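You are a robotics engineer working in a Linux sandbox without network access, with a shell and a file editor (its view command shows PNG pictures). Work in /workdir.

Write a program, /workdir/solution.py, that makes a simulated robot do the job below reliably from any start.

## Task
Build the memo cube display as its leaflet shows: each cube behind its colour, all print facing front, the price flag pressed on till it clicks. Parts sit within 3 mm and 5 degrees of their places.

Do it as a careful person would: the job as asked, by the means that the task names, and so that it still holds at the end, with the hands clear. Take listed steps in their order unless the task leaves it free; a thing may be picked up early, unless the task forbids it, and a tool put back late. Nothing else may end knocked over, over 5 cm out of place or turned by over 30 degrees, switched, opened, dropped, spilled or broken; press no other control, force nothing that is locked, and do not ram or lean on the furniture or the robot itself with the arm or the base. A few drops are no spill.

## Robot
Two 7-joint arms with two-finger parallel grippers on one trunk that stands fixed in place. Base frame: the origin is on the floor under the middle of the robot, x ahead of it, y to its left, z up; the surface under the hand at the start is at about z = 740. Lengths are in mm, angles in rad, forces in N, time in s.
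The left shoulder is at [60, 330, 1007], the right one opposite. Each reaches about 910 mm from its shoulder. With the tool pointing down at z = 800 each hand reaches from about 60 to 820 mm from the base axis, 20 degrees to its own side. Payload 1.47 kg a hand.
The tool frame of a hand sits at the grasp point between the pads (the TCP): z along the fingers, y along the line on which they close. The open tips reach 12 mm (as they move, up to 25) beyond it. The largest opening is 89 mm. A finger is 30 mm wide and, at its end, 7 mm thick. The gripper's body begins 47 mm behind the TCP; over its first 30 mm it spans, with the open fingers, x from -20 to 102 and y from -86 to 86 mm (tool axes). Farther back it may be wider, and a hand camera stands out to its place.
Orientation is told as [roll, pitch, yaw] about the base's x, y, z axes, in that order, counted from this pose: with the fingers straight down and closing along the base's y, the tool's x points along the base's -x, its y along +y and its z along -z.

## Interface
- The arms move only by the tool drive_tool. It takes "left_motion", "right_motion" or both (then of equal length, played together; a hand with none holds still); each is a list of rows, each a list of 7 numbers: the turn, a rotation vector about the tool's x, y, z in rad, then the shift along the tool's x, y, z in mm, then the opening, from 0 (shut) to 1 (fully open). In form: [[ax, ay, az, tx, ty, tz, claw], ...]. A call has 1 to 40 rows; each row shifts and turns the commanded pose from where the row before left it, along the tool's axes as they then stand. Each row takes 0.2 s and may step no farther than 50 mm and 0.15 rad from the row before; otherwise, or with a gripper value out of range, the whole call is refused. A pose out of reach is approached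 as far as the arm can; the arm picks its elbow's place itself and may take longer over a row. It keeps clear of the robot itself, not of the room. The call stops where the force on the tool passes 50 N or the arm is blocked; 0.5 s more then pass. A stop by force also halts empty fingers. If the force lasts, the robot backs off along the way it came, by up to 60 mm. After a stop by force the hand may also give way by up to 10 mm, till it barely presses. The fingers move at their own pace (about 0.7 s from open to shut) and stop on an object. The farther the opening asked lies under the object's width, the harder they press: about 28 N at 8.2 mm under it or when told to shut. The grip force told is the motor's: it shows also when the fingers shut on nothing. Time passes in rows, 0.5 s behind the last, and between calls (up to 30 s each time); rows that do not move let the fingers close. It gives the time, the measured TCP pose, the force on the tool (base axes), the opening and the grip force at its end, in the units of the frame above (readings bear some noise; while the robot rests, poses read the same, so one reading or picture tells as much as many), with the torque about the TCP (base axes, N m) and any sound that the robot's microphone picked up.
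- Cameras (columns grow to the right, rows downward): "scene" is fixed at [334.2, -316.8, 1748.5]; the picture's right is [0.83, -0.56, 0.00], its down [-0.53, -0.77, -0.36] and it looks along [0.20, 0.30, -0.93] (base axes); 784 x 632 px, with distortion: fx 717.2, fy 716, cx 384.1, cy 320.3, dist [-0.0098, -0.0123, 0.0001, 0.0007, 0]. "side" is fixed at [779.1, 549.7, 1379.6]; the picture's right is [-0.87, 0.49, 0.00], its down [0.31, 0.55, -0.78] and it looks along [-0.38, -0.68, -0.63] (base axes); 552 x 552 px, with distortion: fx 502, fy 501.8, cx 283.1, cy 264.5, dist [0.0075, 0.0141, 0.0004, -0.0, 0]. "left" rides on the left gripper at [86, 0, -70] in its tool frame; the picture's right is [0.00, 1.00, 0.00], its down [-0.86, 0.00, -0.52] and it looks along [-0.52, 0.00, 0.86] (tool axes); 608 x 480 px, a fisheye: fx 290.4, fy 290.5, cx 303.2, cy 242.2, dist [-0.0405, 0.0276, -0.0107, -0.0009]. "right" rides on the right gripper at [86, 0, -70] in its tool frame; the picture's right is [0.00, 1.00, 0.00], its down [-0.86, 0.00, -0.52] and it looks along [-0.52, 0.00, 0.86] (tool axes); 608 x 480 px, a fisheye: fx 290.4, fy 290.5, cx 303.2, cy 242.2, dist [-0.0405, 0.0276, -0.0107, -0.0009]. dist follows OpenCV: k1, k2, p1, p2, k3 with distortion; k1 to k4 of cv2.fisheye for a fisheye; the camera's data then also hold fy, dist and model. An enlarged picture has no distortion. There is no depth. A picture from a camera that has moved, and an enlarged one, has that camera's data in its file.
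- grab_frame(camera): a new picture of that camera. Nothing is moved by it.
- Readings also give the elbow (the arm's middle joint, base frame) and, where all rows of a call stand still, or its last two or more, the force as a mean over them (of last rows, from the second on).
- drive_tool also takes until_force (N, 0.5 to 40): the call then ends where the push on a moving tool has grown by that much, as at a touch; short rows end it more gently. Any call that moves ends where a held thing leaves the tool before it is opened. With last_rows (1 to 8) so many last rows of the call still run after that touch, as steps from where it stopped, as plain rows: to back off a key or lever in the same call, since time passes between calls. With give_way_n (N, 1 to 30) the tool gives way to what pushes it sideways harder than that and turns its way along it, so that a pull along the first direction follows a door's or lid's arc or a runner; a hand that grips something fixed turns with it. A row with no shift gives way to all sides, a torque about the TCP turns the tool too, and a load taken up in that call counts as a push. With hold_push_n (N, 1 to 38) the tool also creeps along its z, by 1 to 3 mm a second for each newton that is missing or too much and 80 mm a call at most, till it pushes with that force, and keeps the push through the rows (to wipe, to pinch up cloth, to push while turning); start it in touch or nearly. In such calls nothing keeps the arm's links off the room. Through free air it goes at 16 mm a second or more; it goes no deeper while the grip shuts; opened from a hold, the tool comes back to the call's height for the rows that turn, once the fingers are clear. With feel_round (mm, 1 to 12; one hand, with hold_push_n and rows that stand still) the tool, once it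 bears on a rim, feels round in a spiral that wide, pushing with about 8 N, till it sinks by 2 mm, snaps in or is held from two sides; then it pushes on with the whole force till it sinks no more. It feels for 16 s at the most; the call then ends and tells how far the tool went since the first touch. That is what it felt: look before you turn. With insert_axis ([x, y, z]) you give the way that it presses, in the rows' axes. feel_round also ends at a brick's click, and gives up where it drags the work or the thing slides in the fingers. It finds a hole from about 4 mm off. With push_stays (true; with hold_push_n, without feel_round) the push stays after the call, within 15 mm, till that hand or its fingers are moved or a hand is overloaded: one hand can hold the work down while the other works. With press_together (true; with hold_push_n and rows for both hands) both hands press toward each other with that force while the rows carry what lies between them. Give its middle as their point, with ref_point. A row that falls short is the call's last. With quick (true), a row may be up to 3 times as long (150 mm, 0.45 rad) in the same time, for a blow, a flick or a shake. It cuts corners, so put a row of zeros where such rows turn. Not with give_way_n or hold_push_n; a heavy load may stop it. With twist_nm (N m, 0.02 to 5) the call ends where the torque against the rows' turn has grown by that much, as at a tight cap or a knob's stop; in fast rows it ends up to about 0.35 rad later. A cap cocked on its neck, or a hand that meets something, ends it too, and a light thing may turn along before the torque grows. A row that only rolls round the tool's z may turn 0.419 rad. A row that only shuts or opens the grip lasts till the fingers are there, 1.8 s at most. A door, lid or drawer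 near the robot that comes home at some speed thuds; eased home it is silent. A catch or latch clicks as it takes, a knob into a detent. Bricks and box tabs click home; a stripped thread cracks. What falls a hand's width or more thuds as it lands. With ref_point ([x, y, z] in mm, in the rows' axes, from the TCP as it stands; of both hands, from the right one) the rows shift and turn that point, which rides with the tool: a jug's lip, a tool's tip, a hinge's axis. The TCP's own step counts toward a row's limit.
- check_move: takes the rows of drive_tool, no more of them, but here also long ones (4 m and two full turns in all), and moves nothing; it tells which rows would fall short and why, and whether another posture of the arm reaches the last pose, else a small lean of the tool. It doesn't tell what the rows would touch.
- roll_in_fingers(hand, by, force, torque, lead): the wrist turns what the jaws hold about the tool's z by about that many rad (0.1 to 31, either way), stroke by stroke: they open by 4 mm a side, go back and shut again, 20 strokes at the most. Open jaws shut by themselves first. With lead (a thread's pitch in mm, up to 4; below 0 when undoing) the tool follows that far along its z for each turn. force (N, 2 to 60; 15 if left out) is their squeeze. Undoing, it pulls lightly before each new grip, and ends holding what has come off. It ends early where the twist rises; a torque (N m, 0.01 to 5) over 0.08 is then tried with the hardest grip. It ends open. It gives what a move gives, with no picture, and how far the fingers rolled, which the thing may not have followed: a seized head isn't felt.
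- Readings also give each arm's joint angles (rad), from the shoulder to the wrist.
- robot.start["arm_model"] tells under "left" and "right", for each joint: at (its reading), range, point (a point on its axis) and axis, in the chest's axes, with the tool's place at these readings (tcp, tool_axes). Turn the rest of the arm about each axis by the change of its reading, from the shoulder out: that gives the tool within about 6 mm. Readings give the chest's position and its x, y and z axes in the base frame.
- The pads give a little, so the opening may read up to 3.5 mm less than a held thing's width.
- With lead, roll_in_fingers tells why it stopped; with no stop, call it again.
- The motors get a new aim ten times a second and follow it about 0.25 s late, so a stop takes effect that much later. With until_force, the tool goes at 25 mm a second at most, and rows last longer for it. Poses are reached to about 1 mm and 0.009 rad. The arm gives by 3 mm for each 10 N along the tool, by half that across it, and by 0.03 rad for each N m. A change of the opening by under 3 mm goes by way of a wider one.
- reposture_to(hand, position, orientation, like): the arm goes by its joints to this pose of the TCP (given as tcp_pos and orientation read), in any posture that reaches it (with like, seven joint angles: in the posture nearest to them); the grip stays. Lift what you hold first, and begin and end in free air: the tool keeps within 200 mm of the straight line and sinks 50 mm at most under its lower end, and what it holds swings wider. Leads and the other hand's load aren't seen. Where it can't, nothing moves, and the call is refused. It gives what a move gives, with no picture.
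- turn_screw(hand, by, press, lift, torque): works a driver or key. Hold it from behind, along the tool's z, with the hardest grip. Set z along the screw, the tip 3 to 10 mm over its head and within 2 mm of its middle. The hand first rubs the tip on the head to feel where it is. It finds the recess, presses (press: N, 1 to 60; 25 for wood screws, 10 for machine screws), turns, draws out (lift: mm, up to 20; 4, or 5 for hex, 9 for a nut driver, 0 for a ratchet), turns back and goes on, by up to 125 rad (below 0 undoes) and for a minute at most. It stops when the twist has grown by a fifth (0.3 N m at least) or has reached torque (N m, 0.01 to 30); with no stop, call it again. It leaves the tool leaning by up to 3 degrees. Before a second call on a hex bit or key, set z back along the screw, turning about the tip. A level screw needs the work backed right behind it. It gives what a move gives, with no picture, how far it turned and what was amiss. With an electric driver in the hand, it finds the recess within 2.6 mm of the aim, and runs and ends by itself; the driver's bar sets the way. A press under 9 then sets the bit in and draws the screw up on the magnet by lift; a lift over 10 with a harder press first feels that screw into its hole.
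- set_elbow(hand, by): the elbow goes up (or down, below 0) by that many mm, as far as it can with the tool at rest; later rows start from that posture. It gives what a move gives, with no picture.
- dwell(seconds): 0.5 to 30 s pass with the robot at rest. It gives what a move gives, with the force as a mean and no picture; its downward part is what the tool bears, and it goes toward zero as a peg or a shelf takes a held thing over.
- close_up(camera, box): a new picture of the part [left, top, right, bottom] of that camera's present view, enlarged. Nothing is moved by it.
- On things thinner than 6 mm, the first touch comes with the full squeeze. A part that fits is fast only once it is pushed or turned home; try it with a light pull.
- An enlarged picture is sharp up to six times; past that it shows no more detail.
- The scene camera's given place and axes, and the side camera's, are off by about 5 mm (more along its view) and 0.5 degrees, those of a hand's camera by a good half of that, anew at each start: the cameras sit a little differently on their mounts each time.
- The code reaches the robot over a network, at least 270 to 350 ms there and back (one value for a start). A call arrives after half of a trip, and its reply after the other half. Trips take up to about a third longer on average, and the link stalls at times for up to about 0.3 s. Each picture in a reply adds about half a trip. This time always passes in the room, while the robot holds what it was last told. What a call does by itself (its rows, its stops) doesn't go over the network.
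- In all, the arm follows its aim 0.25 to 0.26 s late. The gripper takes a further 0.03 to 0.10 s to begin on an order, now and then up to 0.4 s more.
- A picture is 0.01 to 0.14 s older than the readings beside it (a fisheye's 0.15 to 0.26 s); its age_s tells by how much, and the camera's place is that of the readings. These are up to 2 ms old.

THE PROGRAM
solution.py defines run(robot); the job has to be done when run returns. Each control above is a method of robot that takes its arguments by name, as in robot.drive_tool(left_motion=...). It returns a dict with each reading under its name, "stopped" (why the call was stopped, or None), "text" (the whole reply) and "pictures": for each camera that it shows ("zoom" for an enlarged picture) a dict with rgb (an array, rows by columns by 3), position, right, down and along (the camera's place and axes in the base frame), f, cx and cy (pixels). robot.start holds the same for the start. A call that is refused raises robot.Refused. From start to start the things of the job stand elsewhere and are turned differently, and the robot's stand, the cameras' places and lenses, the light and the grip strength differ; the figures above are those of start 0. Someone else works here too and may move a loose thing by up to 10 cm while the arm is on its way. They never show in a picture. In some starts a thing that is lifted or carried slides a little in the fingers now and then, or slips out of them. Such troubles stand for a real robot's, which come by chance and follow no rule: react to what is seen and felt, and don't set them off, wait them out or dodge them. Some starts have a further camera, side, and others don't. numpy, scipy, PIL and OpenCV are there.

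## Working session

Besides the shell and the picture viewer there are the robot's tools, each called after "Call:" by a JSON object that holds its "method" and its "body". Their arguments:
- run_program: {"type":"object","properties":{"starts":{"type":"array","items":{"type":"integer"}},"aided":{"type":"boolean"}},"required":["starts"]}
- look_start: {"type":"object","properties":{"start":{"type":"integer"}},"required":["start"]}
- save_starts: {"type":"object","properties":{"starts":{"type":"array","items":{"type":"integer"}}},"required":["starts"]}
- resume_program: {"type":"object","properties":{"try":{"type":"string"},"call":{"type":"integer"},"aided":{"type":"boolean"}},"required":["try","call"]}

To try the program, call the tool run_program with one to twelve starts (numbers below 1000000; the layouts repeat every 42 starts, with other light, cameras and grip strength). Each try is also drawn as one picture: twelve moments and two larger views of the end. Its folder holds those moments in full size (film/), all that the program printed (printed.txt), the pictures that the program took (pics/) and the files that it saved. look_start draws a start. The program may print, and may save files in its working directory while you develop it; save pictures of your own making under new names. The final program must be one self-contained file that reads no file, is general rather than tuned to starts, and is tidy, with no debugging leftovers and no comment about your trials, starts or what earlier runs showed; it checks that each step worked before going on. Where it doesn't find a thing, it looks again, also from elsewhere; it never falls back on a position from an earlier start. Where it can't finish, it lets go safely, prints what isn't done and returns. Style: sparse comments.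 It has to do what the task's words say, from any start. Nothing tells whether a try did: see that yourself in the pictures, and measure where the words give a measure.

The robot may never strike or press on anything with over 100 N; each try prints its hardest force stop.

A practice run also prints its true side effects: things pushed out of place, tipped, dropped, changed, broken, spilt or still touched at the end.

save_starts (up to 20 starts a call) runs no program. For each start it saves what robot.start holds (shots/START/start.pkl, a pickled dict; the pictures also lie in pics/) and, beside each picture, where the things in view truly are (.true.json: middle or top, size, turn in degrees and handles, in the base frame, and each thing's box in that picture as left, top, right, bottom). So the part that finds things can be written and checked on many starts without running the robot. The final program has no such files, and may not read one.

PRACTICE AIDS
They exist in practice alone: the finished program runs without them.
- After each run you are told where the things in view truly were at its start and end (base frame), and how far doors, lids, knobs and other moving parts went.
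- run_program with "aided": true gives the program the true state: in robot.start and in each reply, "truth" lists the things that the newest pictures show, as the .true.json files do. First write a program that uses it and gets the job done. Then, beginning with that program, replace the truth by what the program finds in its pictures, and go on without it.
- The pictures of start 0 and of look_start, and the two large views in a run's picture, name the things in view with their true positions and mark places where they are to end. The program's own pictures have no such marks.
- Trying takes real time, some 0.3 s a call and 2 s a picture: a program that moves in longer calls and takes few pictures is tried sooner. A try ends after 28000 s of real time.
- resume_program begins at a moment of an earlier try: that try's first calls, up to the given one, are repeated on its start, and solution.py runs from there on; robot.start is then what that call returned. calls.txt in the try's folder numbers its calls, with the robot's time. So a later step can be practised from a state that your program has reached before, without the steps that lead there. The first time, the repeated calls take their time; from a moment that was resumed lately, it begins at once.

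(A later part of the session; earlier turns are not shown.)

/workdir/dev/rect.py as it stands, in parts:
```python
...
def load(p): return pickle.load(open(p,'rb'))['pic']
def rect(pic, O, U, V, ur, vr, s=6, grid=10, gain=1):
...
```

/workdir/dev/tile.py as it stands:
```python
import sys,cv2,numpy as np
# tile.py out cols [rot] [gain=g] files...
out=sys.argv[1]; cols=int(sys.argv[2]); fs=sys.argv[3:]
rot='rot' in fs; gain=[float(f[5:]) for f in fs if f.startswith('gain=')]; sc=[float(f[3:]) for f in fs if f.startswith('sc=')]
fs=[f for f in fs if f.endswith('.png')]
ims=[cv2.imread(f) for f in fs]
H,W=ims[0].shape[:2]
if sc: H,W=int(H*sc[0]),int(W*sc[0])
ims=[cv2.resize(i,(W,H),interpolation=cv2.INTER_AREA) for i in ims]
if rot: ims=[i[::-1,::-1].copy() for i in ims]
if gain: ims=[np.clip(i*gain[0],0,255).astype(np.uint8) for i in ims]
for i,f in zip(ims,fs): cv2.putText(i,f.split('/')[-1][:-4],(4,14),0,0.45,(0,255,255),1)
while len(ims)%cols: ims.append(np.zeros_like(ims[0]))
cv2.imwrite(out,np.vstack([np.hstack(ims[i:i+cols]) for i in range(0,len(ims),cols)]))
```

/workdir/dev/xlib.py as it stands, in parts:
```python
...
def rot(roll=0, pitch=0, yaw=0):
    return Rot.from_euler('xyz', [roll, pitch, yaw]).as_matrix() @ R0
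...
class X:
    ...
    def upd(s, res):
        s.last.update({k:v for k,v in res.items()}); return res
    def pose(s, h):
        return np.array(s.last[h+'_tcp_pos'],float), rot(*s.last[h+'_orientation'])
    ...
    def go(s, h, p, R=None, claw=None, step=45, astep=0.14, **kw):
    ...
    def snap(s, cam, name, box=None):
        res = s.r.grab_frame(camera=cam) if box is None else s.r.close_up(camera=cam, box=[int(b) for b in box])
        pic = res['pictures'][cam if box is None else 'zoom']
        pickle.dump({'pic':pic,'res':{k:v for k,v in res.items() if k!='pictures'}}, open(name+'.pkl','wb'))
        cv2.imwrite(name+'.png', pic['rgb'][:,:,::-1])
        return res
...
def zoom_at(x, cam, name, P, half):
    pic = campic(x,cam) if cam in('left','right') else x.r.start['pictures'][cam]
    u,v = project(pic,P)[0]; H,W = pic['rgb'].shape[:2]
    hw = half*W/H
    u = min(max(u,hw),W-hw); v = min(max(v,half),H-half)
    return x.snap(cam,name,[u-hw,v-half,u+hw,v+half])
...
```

View /workdir/out/b.png

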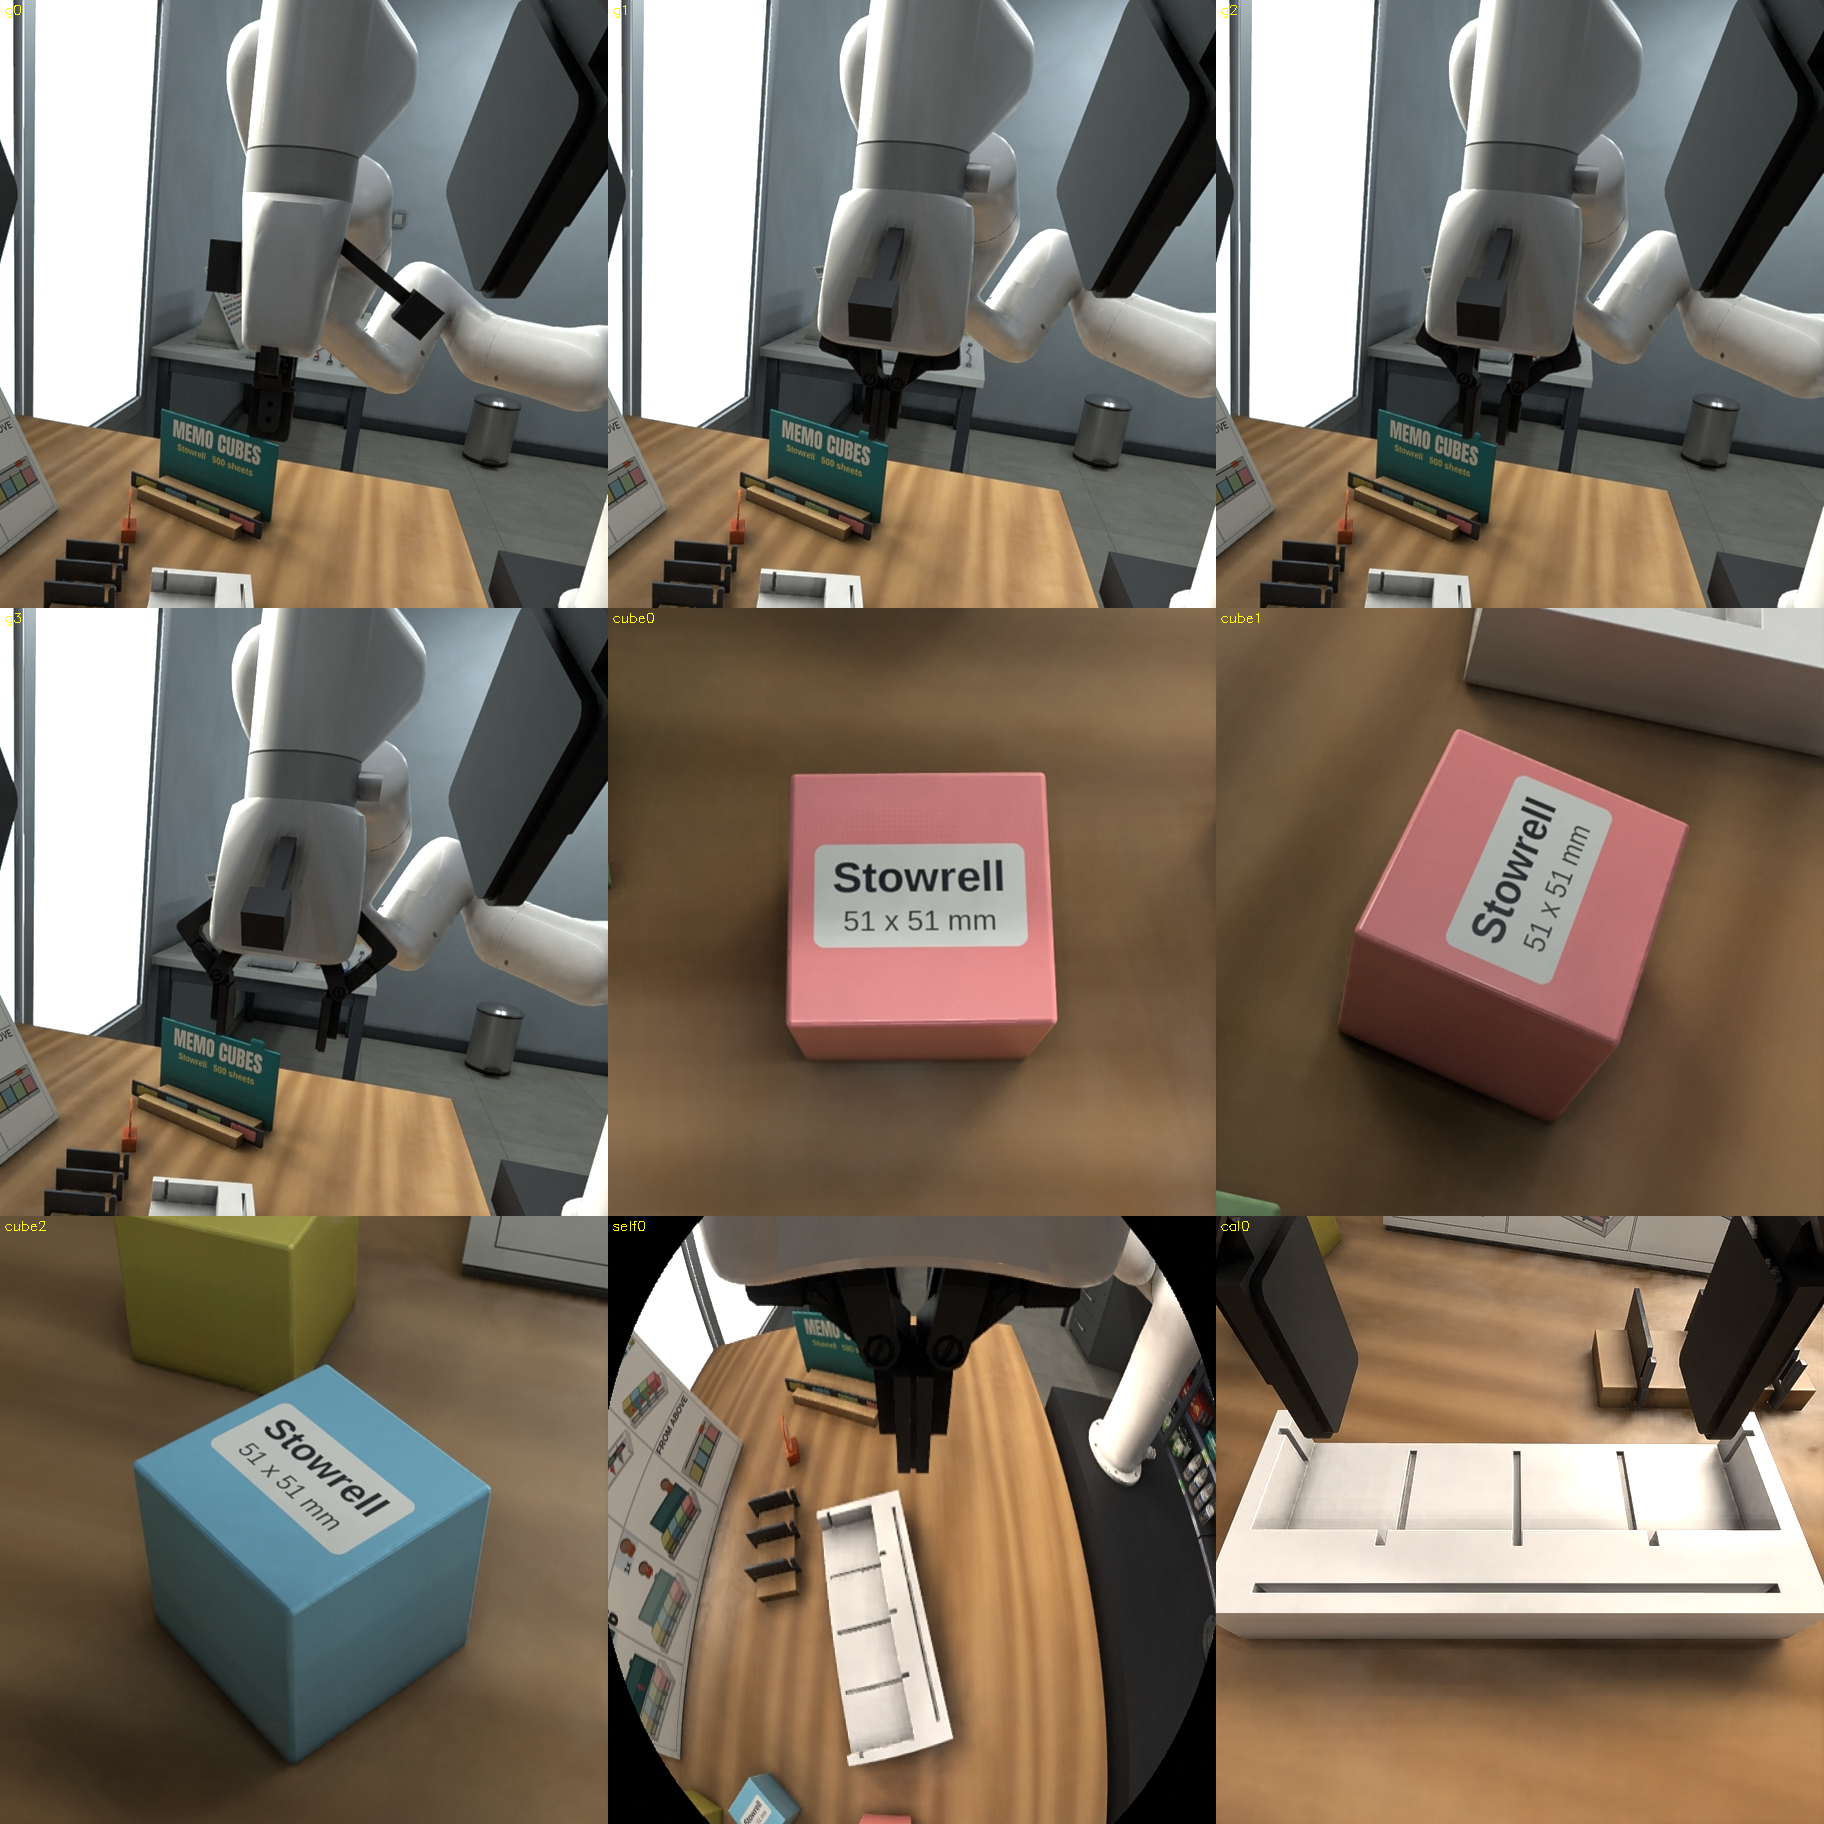

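```bash
cd /workdir; cat > dev/e1.py <<'E'
def show(x,name,c,half,yaws=(0,),tilt=0):
    for i,yaw in enumerate(yaws):
        x.go('right',[480,-100,1000],rot(0,tilt,yaw))
        p,R=x.pose('right')
        zoom_at(x,'left',f'{name}{i}',p+R@np.array(c),half)
def grab(x,p,yaw,w=22):
    R=rot(0,0,np.radians(yaw)); p=np.array(p,float)
    x.go('right',[p[0],p[1],980],R,claw=w/89); x.go('right',p+[0,0,30],R); x.go('right',p,R,step=10)
    r=x.upd(x.r.drive_tool(right_motion=[[0,0,0,0,0,0,0]])); x.claw['right']=0
    print('grip',r['right_width'],r['right_grasp_force'],r['right_ft_force'])
    x.go('right',p+[0,0,30],R,step=8); x.go('right',[p[0],p[1],1000],R)
    r=x.upd(x.r.dwell(seconds=2)); print('held',r['right_width'],r['right_ft_force'])
def drop(x,p,yaw):
    R=rot(0,0,np.radians(yaw)); p=np.array(p,float)
    x.go('right',[p[0],p[1],1000],R); x.go('right',p,R); x.go('right',p,R,claw=0.5); x.go('right',[p[0],p[1],1000],R)
def run(robot):
    x = X(robot)
    x.go('left',[400,250,1050])
    R=rot(0,-(np.radians(58.75)-0.0),-np.pi/2)
    r=x.upd(robot.reposture_to(hand='left',position=list(np.array([480,110,965])-R@np.array([86,0,-70.])),orientation=[0,-np.radians(58.75),-np.pi/2]))
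    print(r['text'])
    grab(x,[621,-138,789],13)
    x.snap('right','div_own')
    show(x,'div',[0,0,25],50,(0,-0.8,-np.pi/2))
    drop(x,[330,-250,795],0)
    grab(x,[637,-303,806],-69)
    x.snap('right','flag_own')
    show(x,'flag',[0,0,35],50,(0,-np.pi))
    x.go('right',[480,-100,1000],rot(1.2,0,0)); p,R=x.pose('right'); zoom_at(x,'left','flag2',p+R@np.array([0,0,62]),40)
    x.go('right',[480,-100,1000],rot(1.57,0,0)); p,R=x.pose('right'); zoom_at(x,'left','flag3',p+R@np.array([0,0,62]),40)
    x.go('right',[480,-100,1000],rot(0,0,0))
    drop(x,[330,-150,810],0)
    grab(x,[565,-435,862],-21)
    x.snap('right','head_own')
    show(x,'head',[0,0,55],160,(0,-np.pi))
    x.go('right',[480,-100,1000],rot(0,0,-np.pi/2)); p,R=x.pose('right'); zoom_at(x,'left','head2',p+R@np.array([100,0,115]),40)
    drop(x,[330,-500,865],0)
    grab(x,[581,-393,784],-21)
    x.snap('right','fence_own')
    show(x,'fence',[0,0,25],160,(0,-np.pi))
    show(x,'fenceb',[80,0,25],60,(0,))
E
cat dev/xlib.py dev/e1.py > solution.py
```

```text
(no output)
```

Call:
{"method": "run_program", "body": {"starts": [0], "aided": true}}

```text
start 0: the program ran to its end; ended at 136 s after 73 calls; force stops 0; side effects: cube fence is still touched; picture: runs/008_start0/film.png
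truly, at the start (base frame, mm): display base middle [488.0, -96.0, 757.0], turned 104.0 degrees; divider middle [621.0, -138.0, 762.0], turned -77.0 degrees; divider middle [630.0, -177.0, 762.0], turned -77.0 degrees; divider middle [639.0, -216.0, 762.0], turned -77.0 degrees; front fence middle [581.0, -393.0, 758.0], turned 159.0 degrees; header board middle [565.0, -435.0, 808.0], turned 159.0 degrees; memo cube middle [710.0, 145.0, 765.0], turned 85.0 degrees; memo cube middle [606.0, 95.0, 765.0], turned -124.0 degrees; memo cube middle [510.0, 209.0, 765.0], turned 12.0 degrees; memo cube middle [474.0, 107.0, 765.0], turned -90.0 degrees; price flag middle [637.0, -303.0, 772.0], turned -69.0 degrees; marker cap middle [505.0, 270.0, 756.0], turned -90.0 degrees; board holder middle [572.0, -415.0, 749.0], turned 159.0 degrees; nib holder middle [575.0, 270.0, 766.0], turned -90.0 degrees; divider holder middle [630.0, -177.0, 748.0], turned -77.0 degrees; marker cap middle [505.0, 330.0, 756.0], turned -90.0 degrees
truly, at the end (base frame, mm): display base middle [488.0, -96.0, 757.0], turned 104.0 degrees; divider middle [328.0, -250.0, 756.0], turned -90.0 degrees; divider middle [630.0, -177.0, 762.0], turned -77.0 degrees; divider middle [639.0, -216.0, 762.0], turned -77.0 degrees; front fence middle [479.0, -100.0, 975.0], turned -180.0 degrees; header board middle [331.0, -439.0, 741.0], turned 180.0 degrees; memo cube middle [710.0, 145.0, 765.0], turned 85.0 degrees; memo cube middle [606.0, 95.0, 765.0], turned -124.0 degrees; memo cube middle [510.0, 209.0, 765.0], turned 12.0 degrees; memo cube middle [474.0, 107.0, 765.0], turned -90.0 degrees; price flag middle [327.0, -152.0, 772.0], turned 0.0 degrees; divider holder middle [630.0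, -177.0, 748.0], turned -77.0 degrees; marker cap middle [505.0, 270.0, 756.0], turned -90.0 degrees; nib holder middle [575.0, 270.0, 766.0], turned -90.0 degrees; ink cartridge middle [665.0, 285.0, 803.0], turned -90.0 degrees; display leaflet middle [848.0, -122.0, 873.0], turned -91.0 degrees
51, 1.635, -2.347]
held 2.5 [-0.2, -0.5, -0.9]
right go [ 480 -100 1000] got [ 478.6 -103.1  998.7] aerr 0.009 None t 90.3 F [0.6, 0.8, -0.1] w 2.5 J [2.288, -0.827, -1.354, 1.894, -0.81, 1.501, -2.049]
right go [ 480 -100 1000] got [ 477.2  -99.  1000.3] aerr 1.812 None t 93.8 F [0.1, -0.4, -0.2] w 2.5 J [2.791, -1.719, -0.784, 1.806, -1.539, 2.365, -3.063]
right go [ 480 -100 1000] got [ 480.   -99.9 1000.2] aerr 0.004 None t 99.4 F [-0.7, 0.9, 0.5] w 2.5 J [2.63, -1.522, -0.976, 1.808, -1.36, 2.135, -0.195]
right go [ 330. -500. 1000.] got [ 330.6 -501.7 1000.2] aerr 0.009 None t 104.0 F [-0.6, -0.5, -0.6] w 2.5 J [1.431, -1.782, -0.719, 2.271, -1.112, 2.347, -2.492]
right go [ 330. -500.  865.] got [ 329.4 -500.8  864.1] aerr 0.005 None t 106.3 F [0.8, 0.5, -0.5] w 2.5 J [1.0, -1.744, -1.185, 2.58, -1.333, 1.918, -2.7]
right go [ 330. -500.  865.] got [ 330.4 -499.8  864.1] aerr 0.006 None t 107.8 F [0.0, -0.1, -0.7] w 44.0 J [1.004, -1.74, -1.185, 2.578, -1.332, 1.915, -2.686]
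right go [ 330. -500. 1000.] got [ 331.5 -499.2 1002.1] aerr 0.004 None t 109.4 F [-0.1, -0.1, 0.5] w 44.0 J [1.162, -1.518, -0.852, 2.309, -0.998, 2.039, -2.655]
right go [ 581. -393.  980.] got [ 581.2 -392.7  977.8] aerr 0.005 None t 112.4 F [0.0, 0.5, -0.5] w 21.8 J [1.941, -1.169, -1.325, 1.695, -1.134, 1.751, -2.187]
right go [ 581. -393.  814.] got [ 580.3 -393.4  814. ] aerr 0.007 None t 114.0 F [0.4, 1.3, 0.1] w 21.8 J [1.897, -1.367, -1.566, 1.897, -1.374, 1.517, -2.126]
right go [ 581. -393.  784.] got [ 581.4 -392.7  783.8] aerr 0.007 None t 116.4 F [0.0, -0.7, -0.3] w 21.8 J [1.899, -1.398, -1.621, 1.909, -1.421, 1.463, -2.128]
grip 2.8 25.5 [-0.7, -0.2, 0.5]
right go [ 581. -393.  814.] got [ 580.5 -392.2  813.8] aerr 0.006 None t 119.5 F [-0.9, 0.2, -0.3] w 2.8 J [1.89, -1.358, -1.573, 1.906, -1.368, 1.494, -2.124]
right go [ 581. -393. 1000.] got [ 581.8 -392.8  999.4] aerr 0.006 None t 122.1 F [-0.8, -0.3, -0.3] w 2.8 J [1.957, -1.143, -1.3, 1.649, -1.115, 1.784, -2.199]
held 2.8 [0.5, -0.7, -0.6]
right go [ 480 -100 1000] got [ 479.1 -102.8 1000.6] aerr 0.004 None t 128.6 F [-0.4, -1.1, -0.6] w 2.8 J [2.377, -1.051, -1.265, 1.855, -0.983, 1.682, -1.937]
right go [ 480 -100 1000] got [478.7 -99.7 997.5] aerr 1.819 None t 132.2 F [-0.4, 0.4, -0.2] w 2.8 J [2.782, -1.717, -0.796, 1.808, -1.539, 2.358, -3.061]
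right go [ 480 -100 1000] got [ 479.7  -99.5 1000.7] aerr 0.005 None t 135.5 F [0.5, -0.6, 0.1] w 2.8 J [2.679, -1.581, -0.922, 1.798, -1.41, 2.208, -1.756]
```

```bash
cd /workdir; R=$(ls -d runs/* | tail -1); echo $R; grep -E "grip|held|left_joint|Refu|Error" $R/printed.txt; python3 dev/tile.py out/b.png 4 rot gain=1.8 sc=0.8 $R/div?.png $R/flag?.png $R/head?.png $R/fence?.png $R/fenceb0.png $R/div_own.png $R/fence_own.png $R/head_own.png
```

```text
runs/008_start0
left_joint angles: [0.398, 0.002, -0.044, 2.208, 1.285, 0.988, 1.117]
grip 2.9 25.1 [-0.3, 0.2, 0.1]
held 2.9 [-0.5, 0.4, 0.2]
grip 2.5 24.7 [0.3, -0.2, 1.2]
held 2.5 [0.0, 0.3, -0.7]
grip 2.5 24.5 [0.6, -0.9, 0.8]
held 2.5 [-0.2, -0.5, -0.9]
grip 2.8 25.5 [-0.7, -0.2, 0.5]
held 2.8 [0.5, -0.7, -0.6]
```

View /workdir/out/b.png

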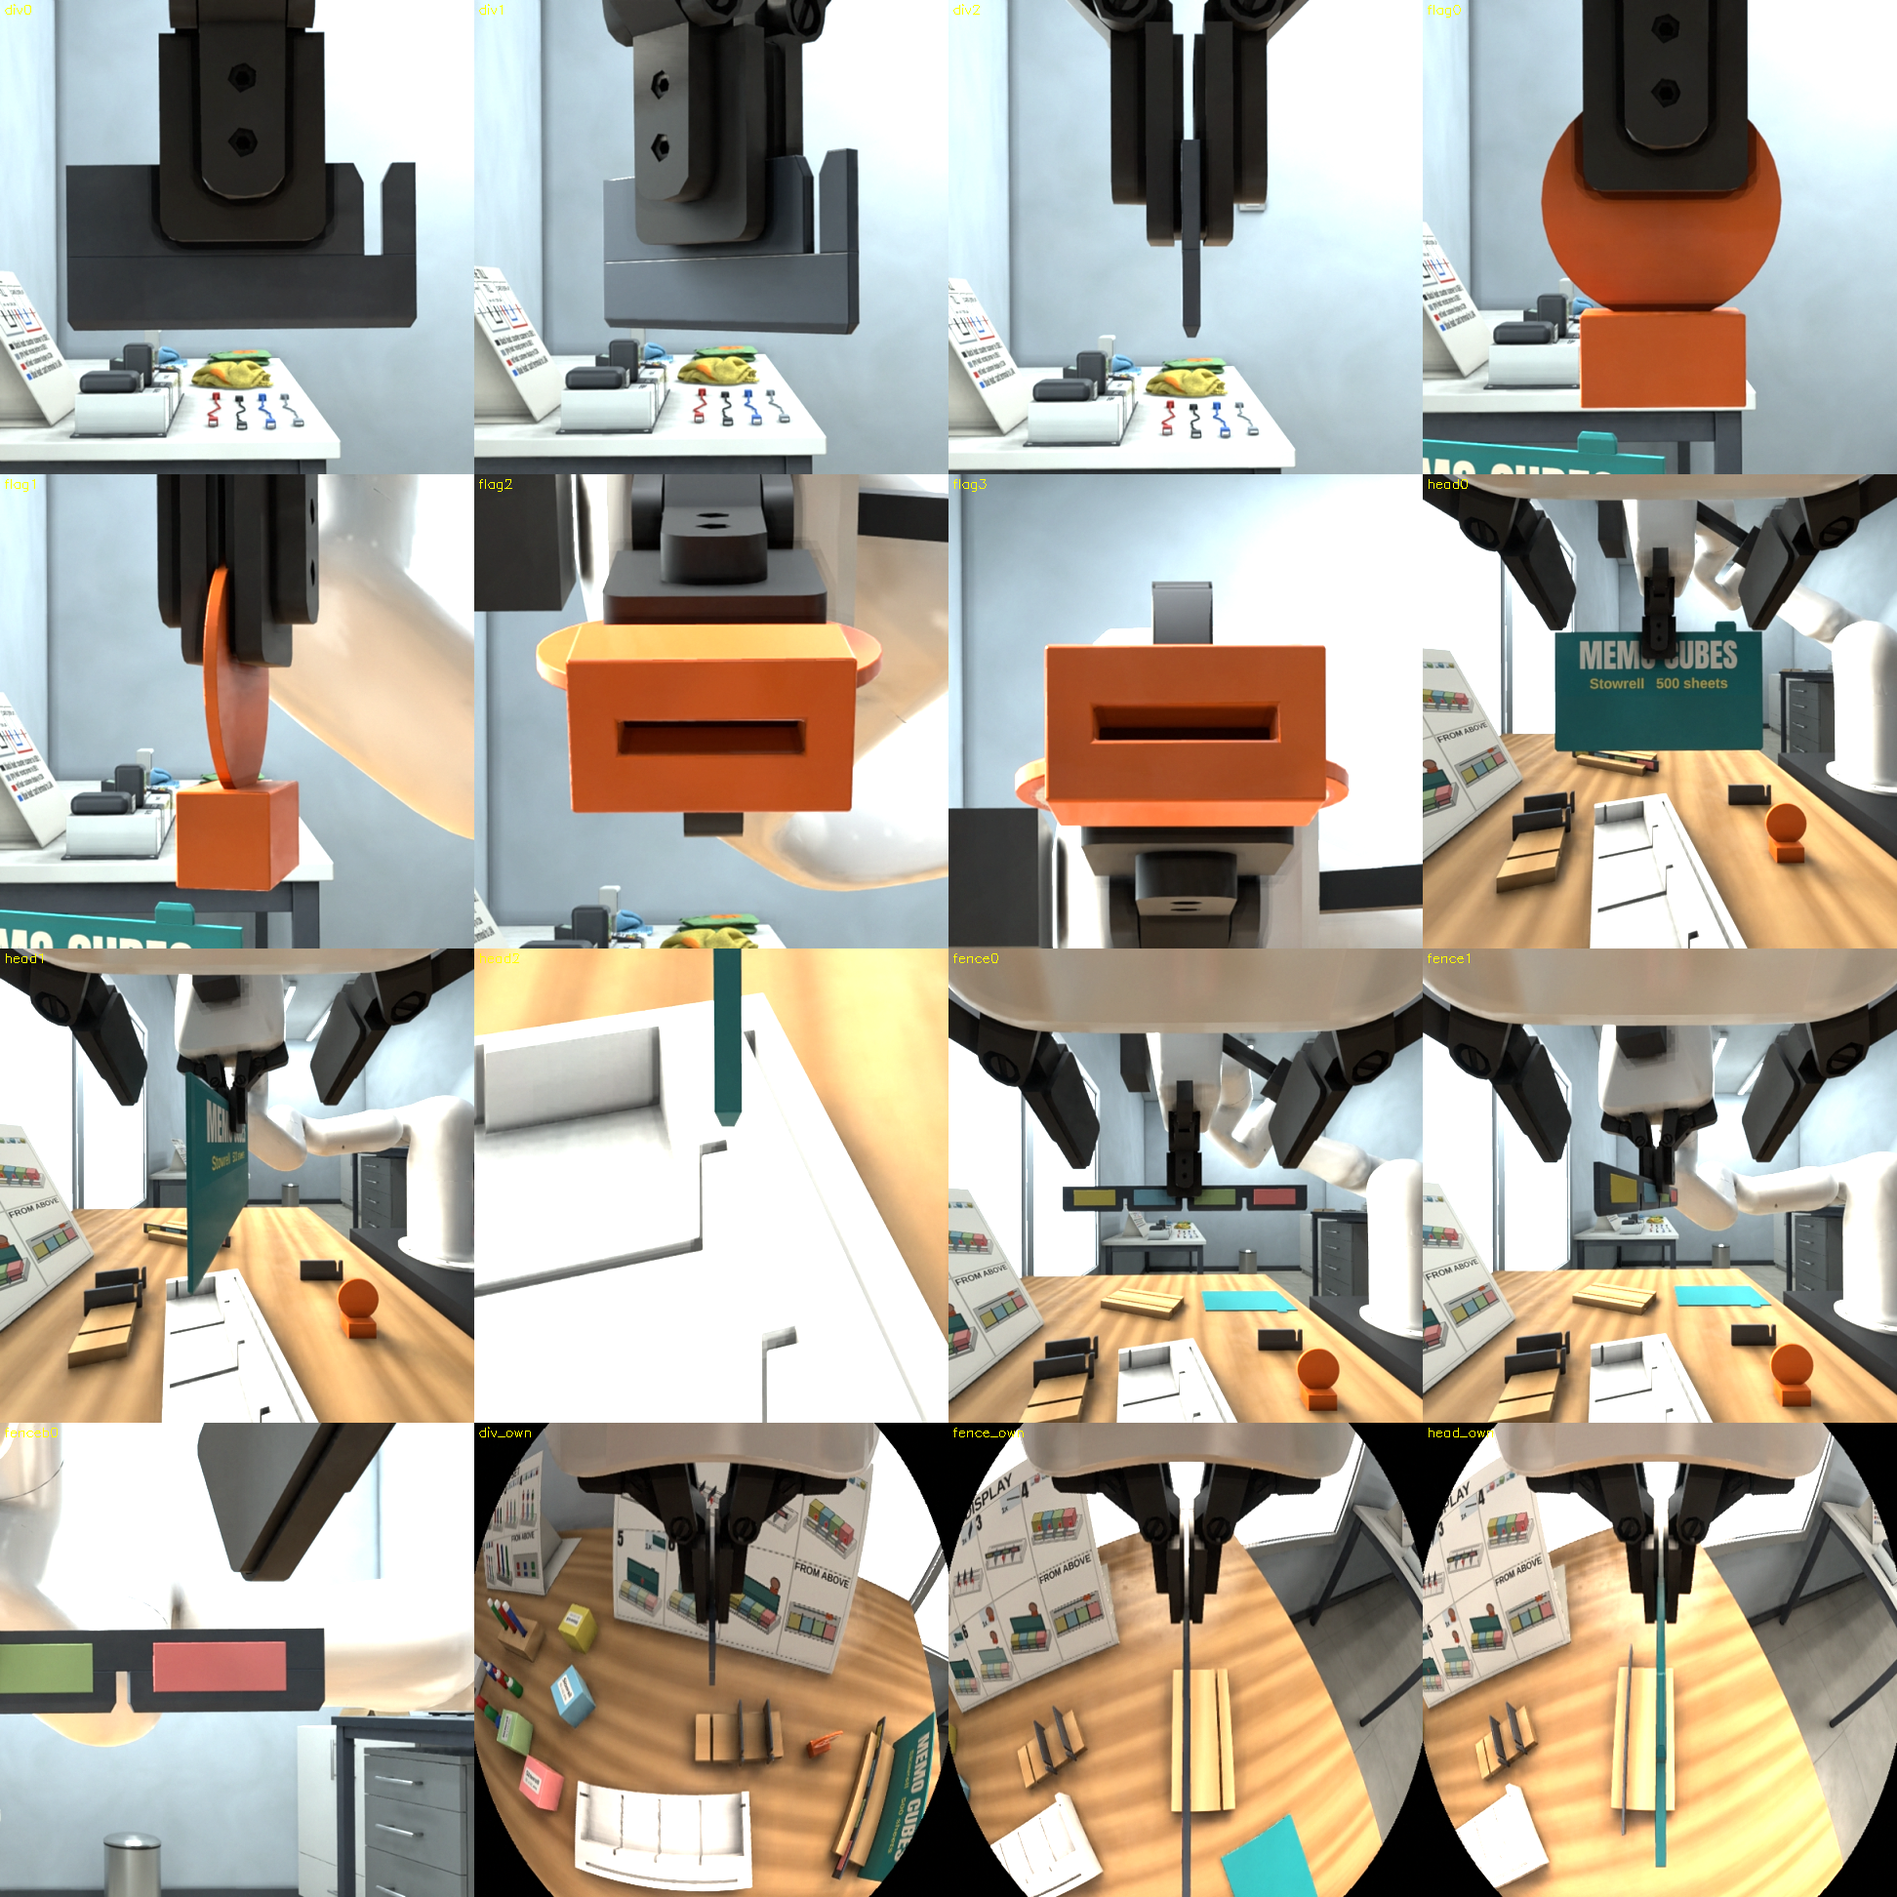

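```bash
cd /workdir; cat > dev/m1.py <<'E'
from rect import *
D='runs/008_start0/'
def toolrect(f,ur,vr,s,U=0,V=2,off=(0,0,0),gain=1.8,grid=5,D=D):
    d=pickle.load(open(D+f+'.pkl','rb'))
    return d
def tr(f,p,R,ur,vr,s,U=0,off=(0,0,0),gain=1.8,grid=5,D=D):
    return rect(load(D+f+'.pkl'),np.array(p)+R@np.array(off,float),R[:,U],-R[:,2],ur,vr,s,grid,gain)
p=[480,-100,1000]; R=rot()
def pad(ims):
    W=max(i.shape[1] for i in ims); return np.vstack([np.pad(i,((0,4),(0,W-i.shape[1]),(0,0))) for i in ims])
a=np.hstack([tr('div0',p,R,(-40,40),(-48,0),10,off=(0,1.5,0)),tr('fenceb0',p,R,(45,120),(-48,0),10,off=(0,1.5,0))])
b=np.hstack([tr('flag0',p,R,(-30,30),(-72,5),8,off=(0,1.5,0)),tr('head0',p,R,(50,110),(-40,37),8,off=(0,1.5,0)),tr('g1',[450,-100,1000],rot(0,0,-np.pi/2),(-70,70),(-30,124),4,U=1,D='runs/007_start0/',grid=10)])
cv2.imwrite('out/a.png',pad([a,b]))
E
PYTHONPATH=dev python3 dev/m1.py
```

```text
Traceback (most recent call last):
  File "/workdir/dev/m1.py", line 1, in <module>
    from rect import *
  File "/workdir/dev/rect.py", line 2, in <module>
    from xlib import *
  File "/workdir/dev/xlib.py", line 1, in <module>
    import numpy as np, cv2, pickle, time
ModuleNotFoundError: No module named 'cv2'
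```

View /workdir/out/a.png

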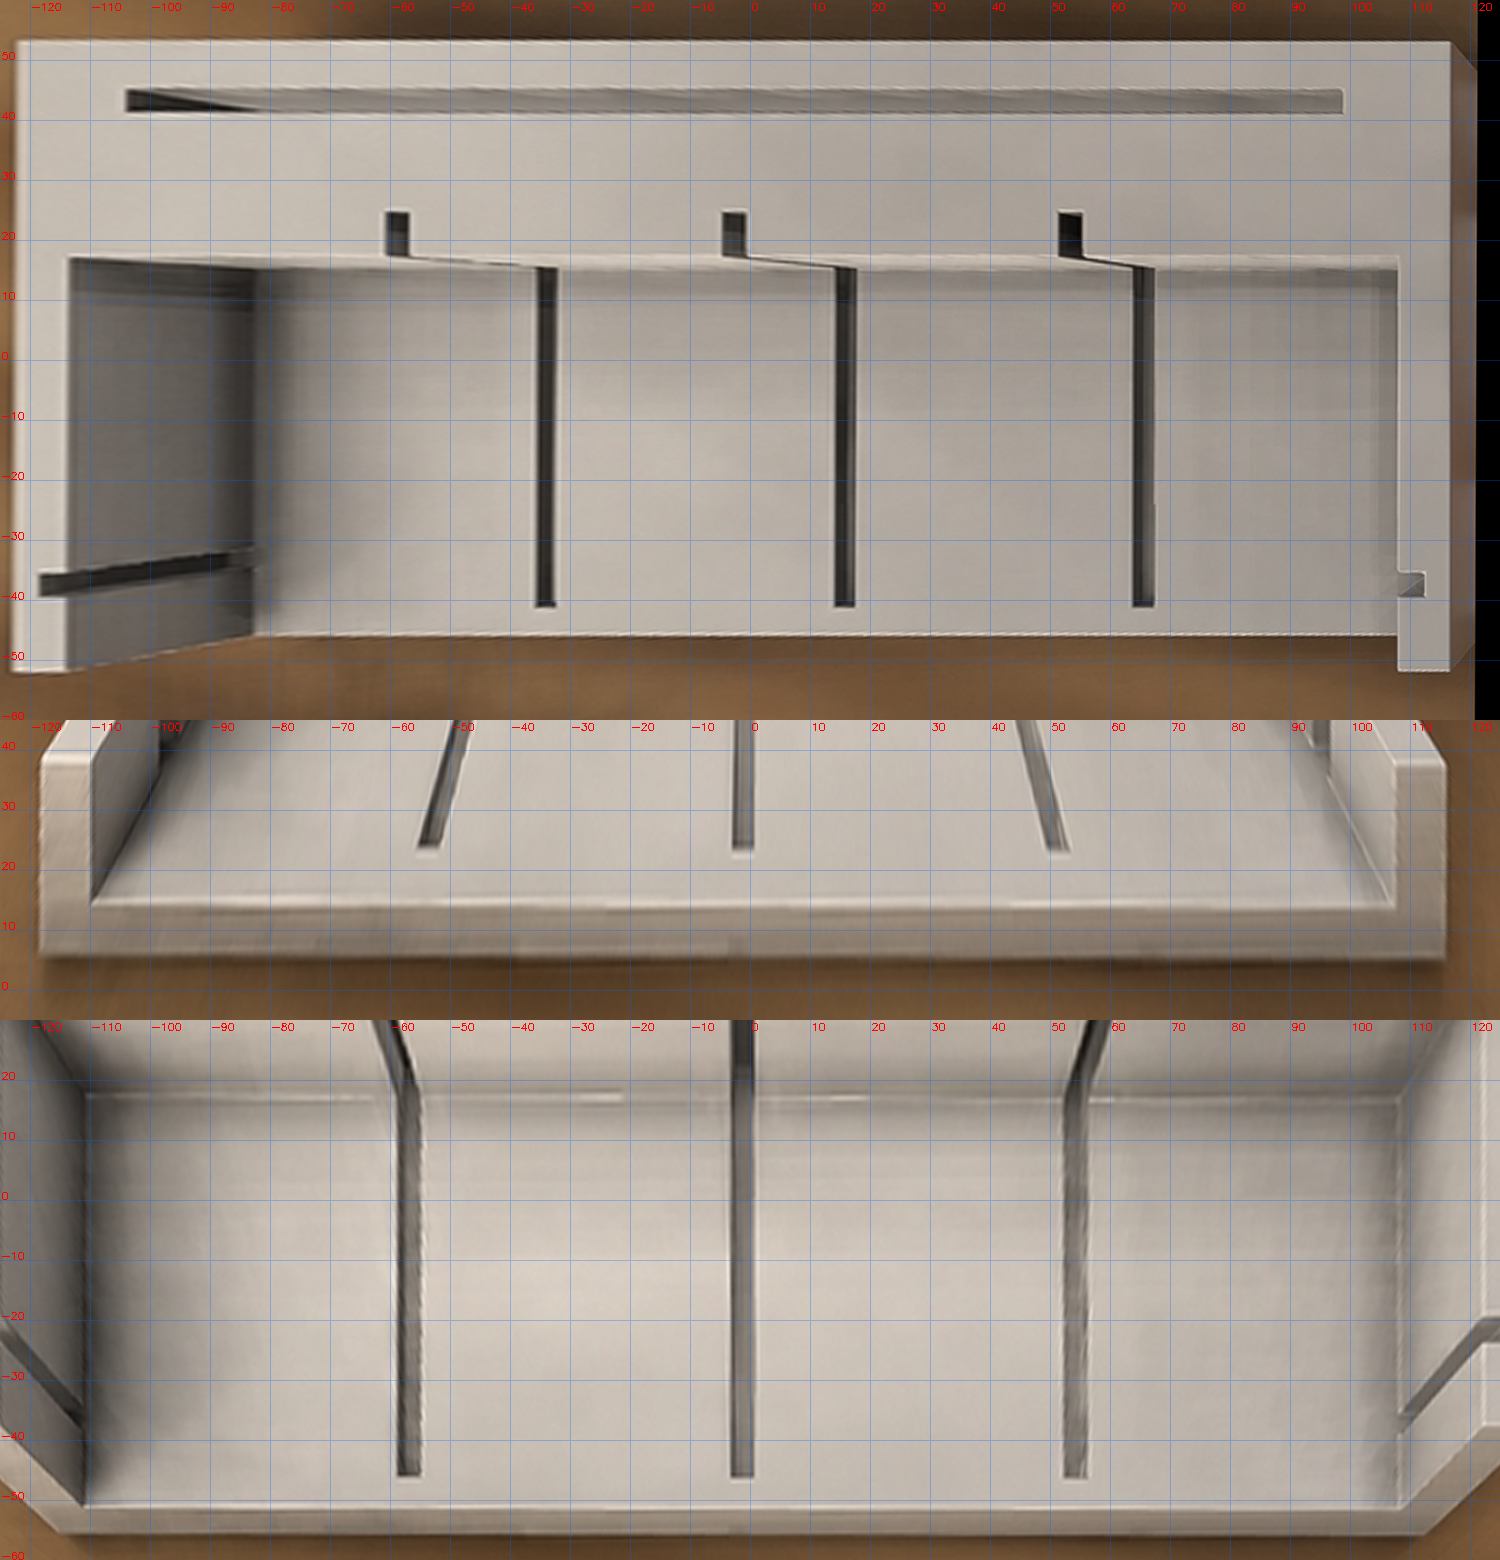

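```bash
cd /workdir; python3 dev/m1.py
```

```text
(no output)
```

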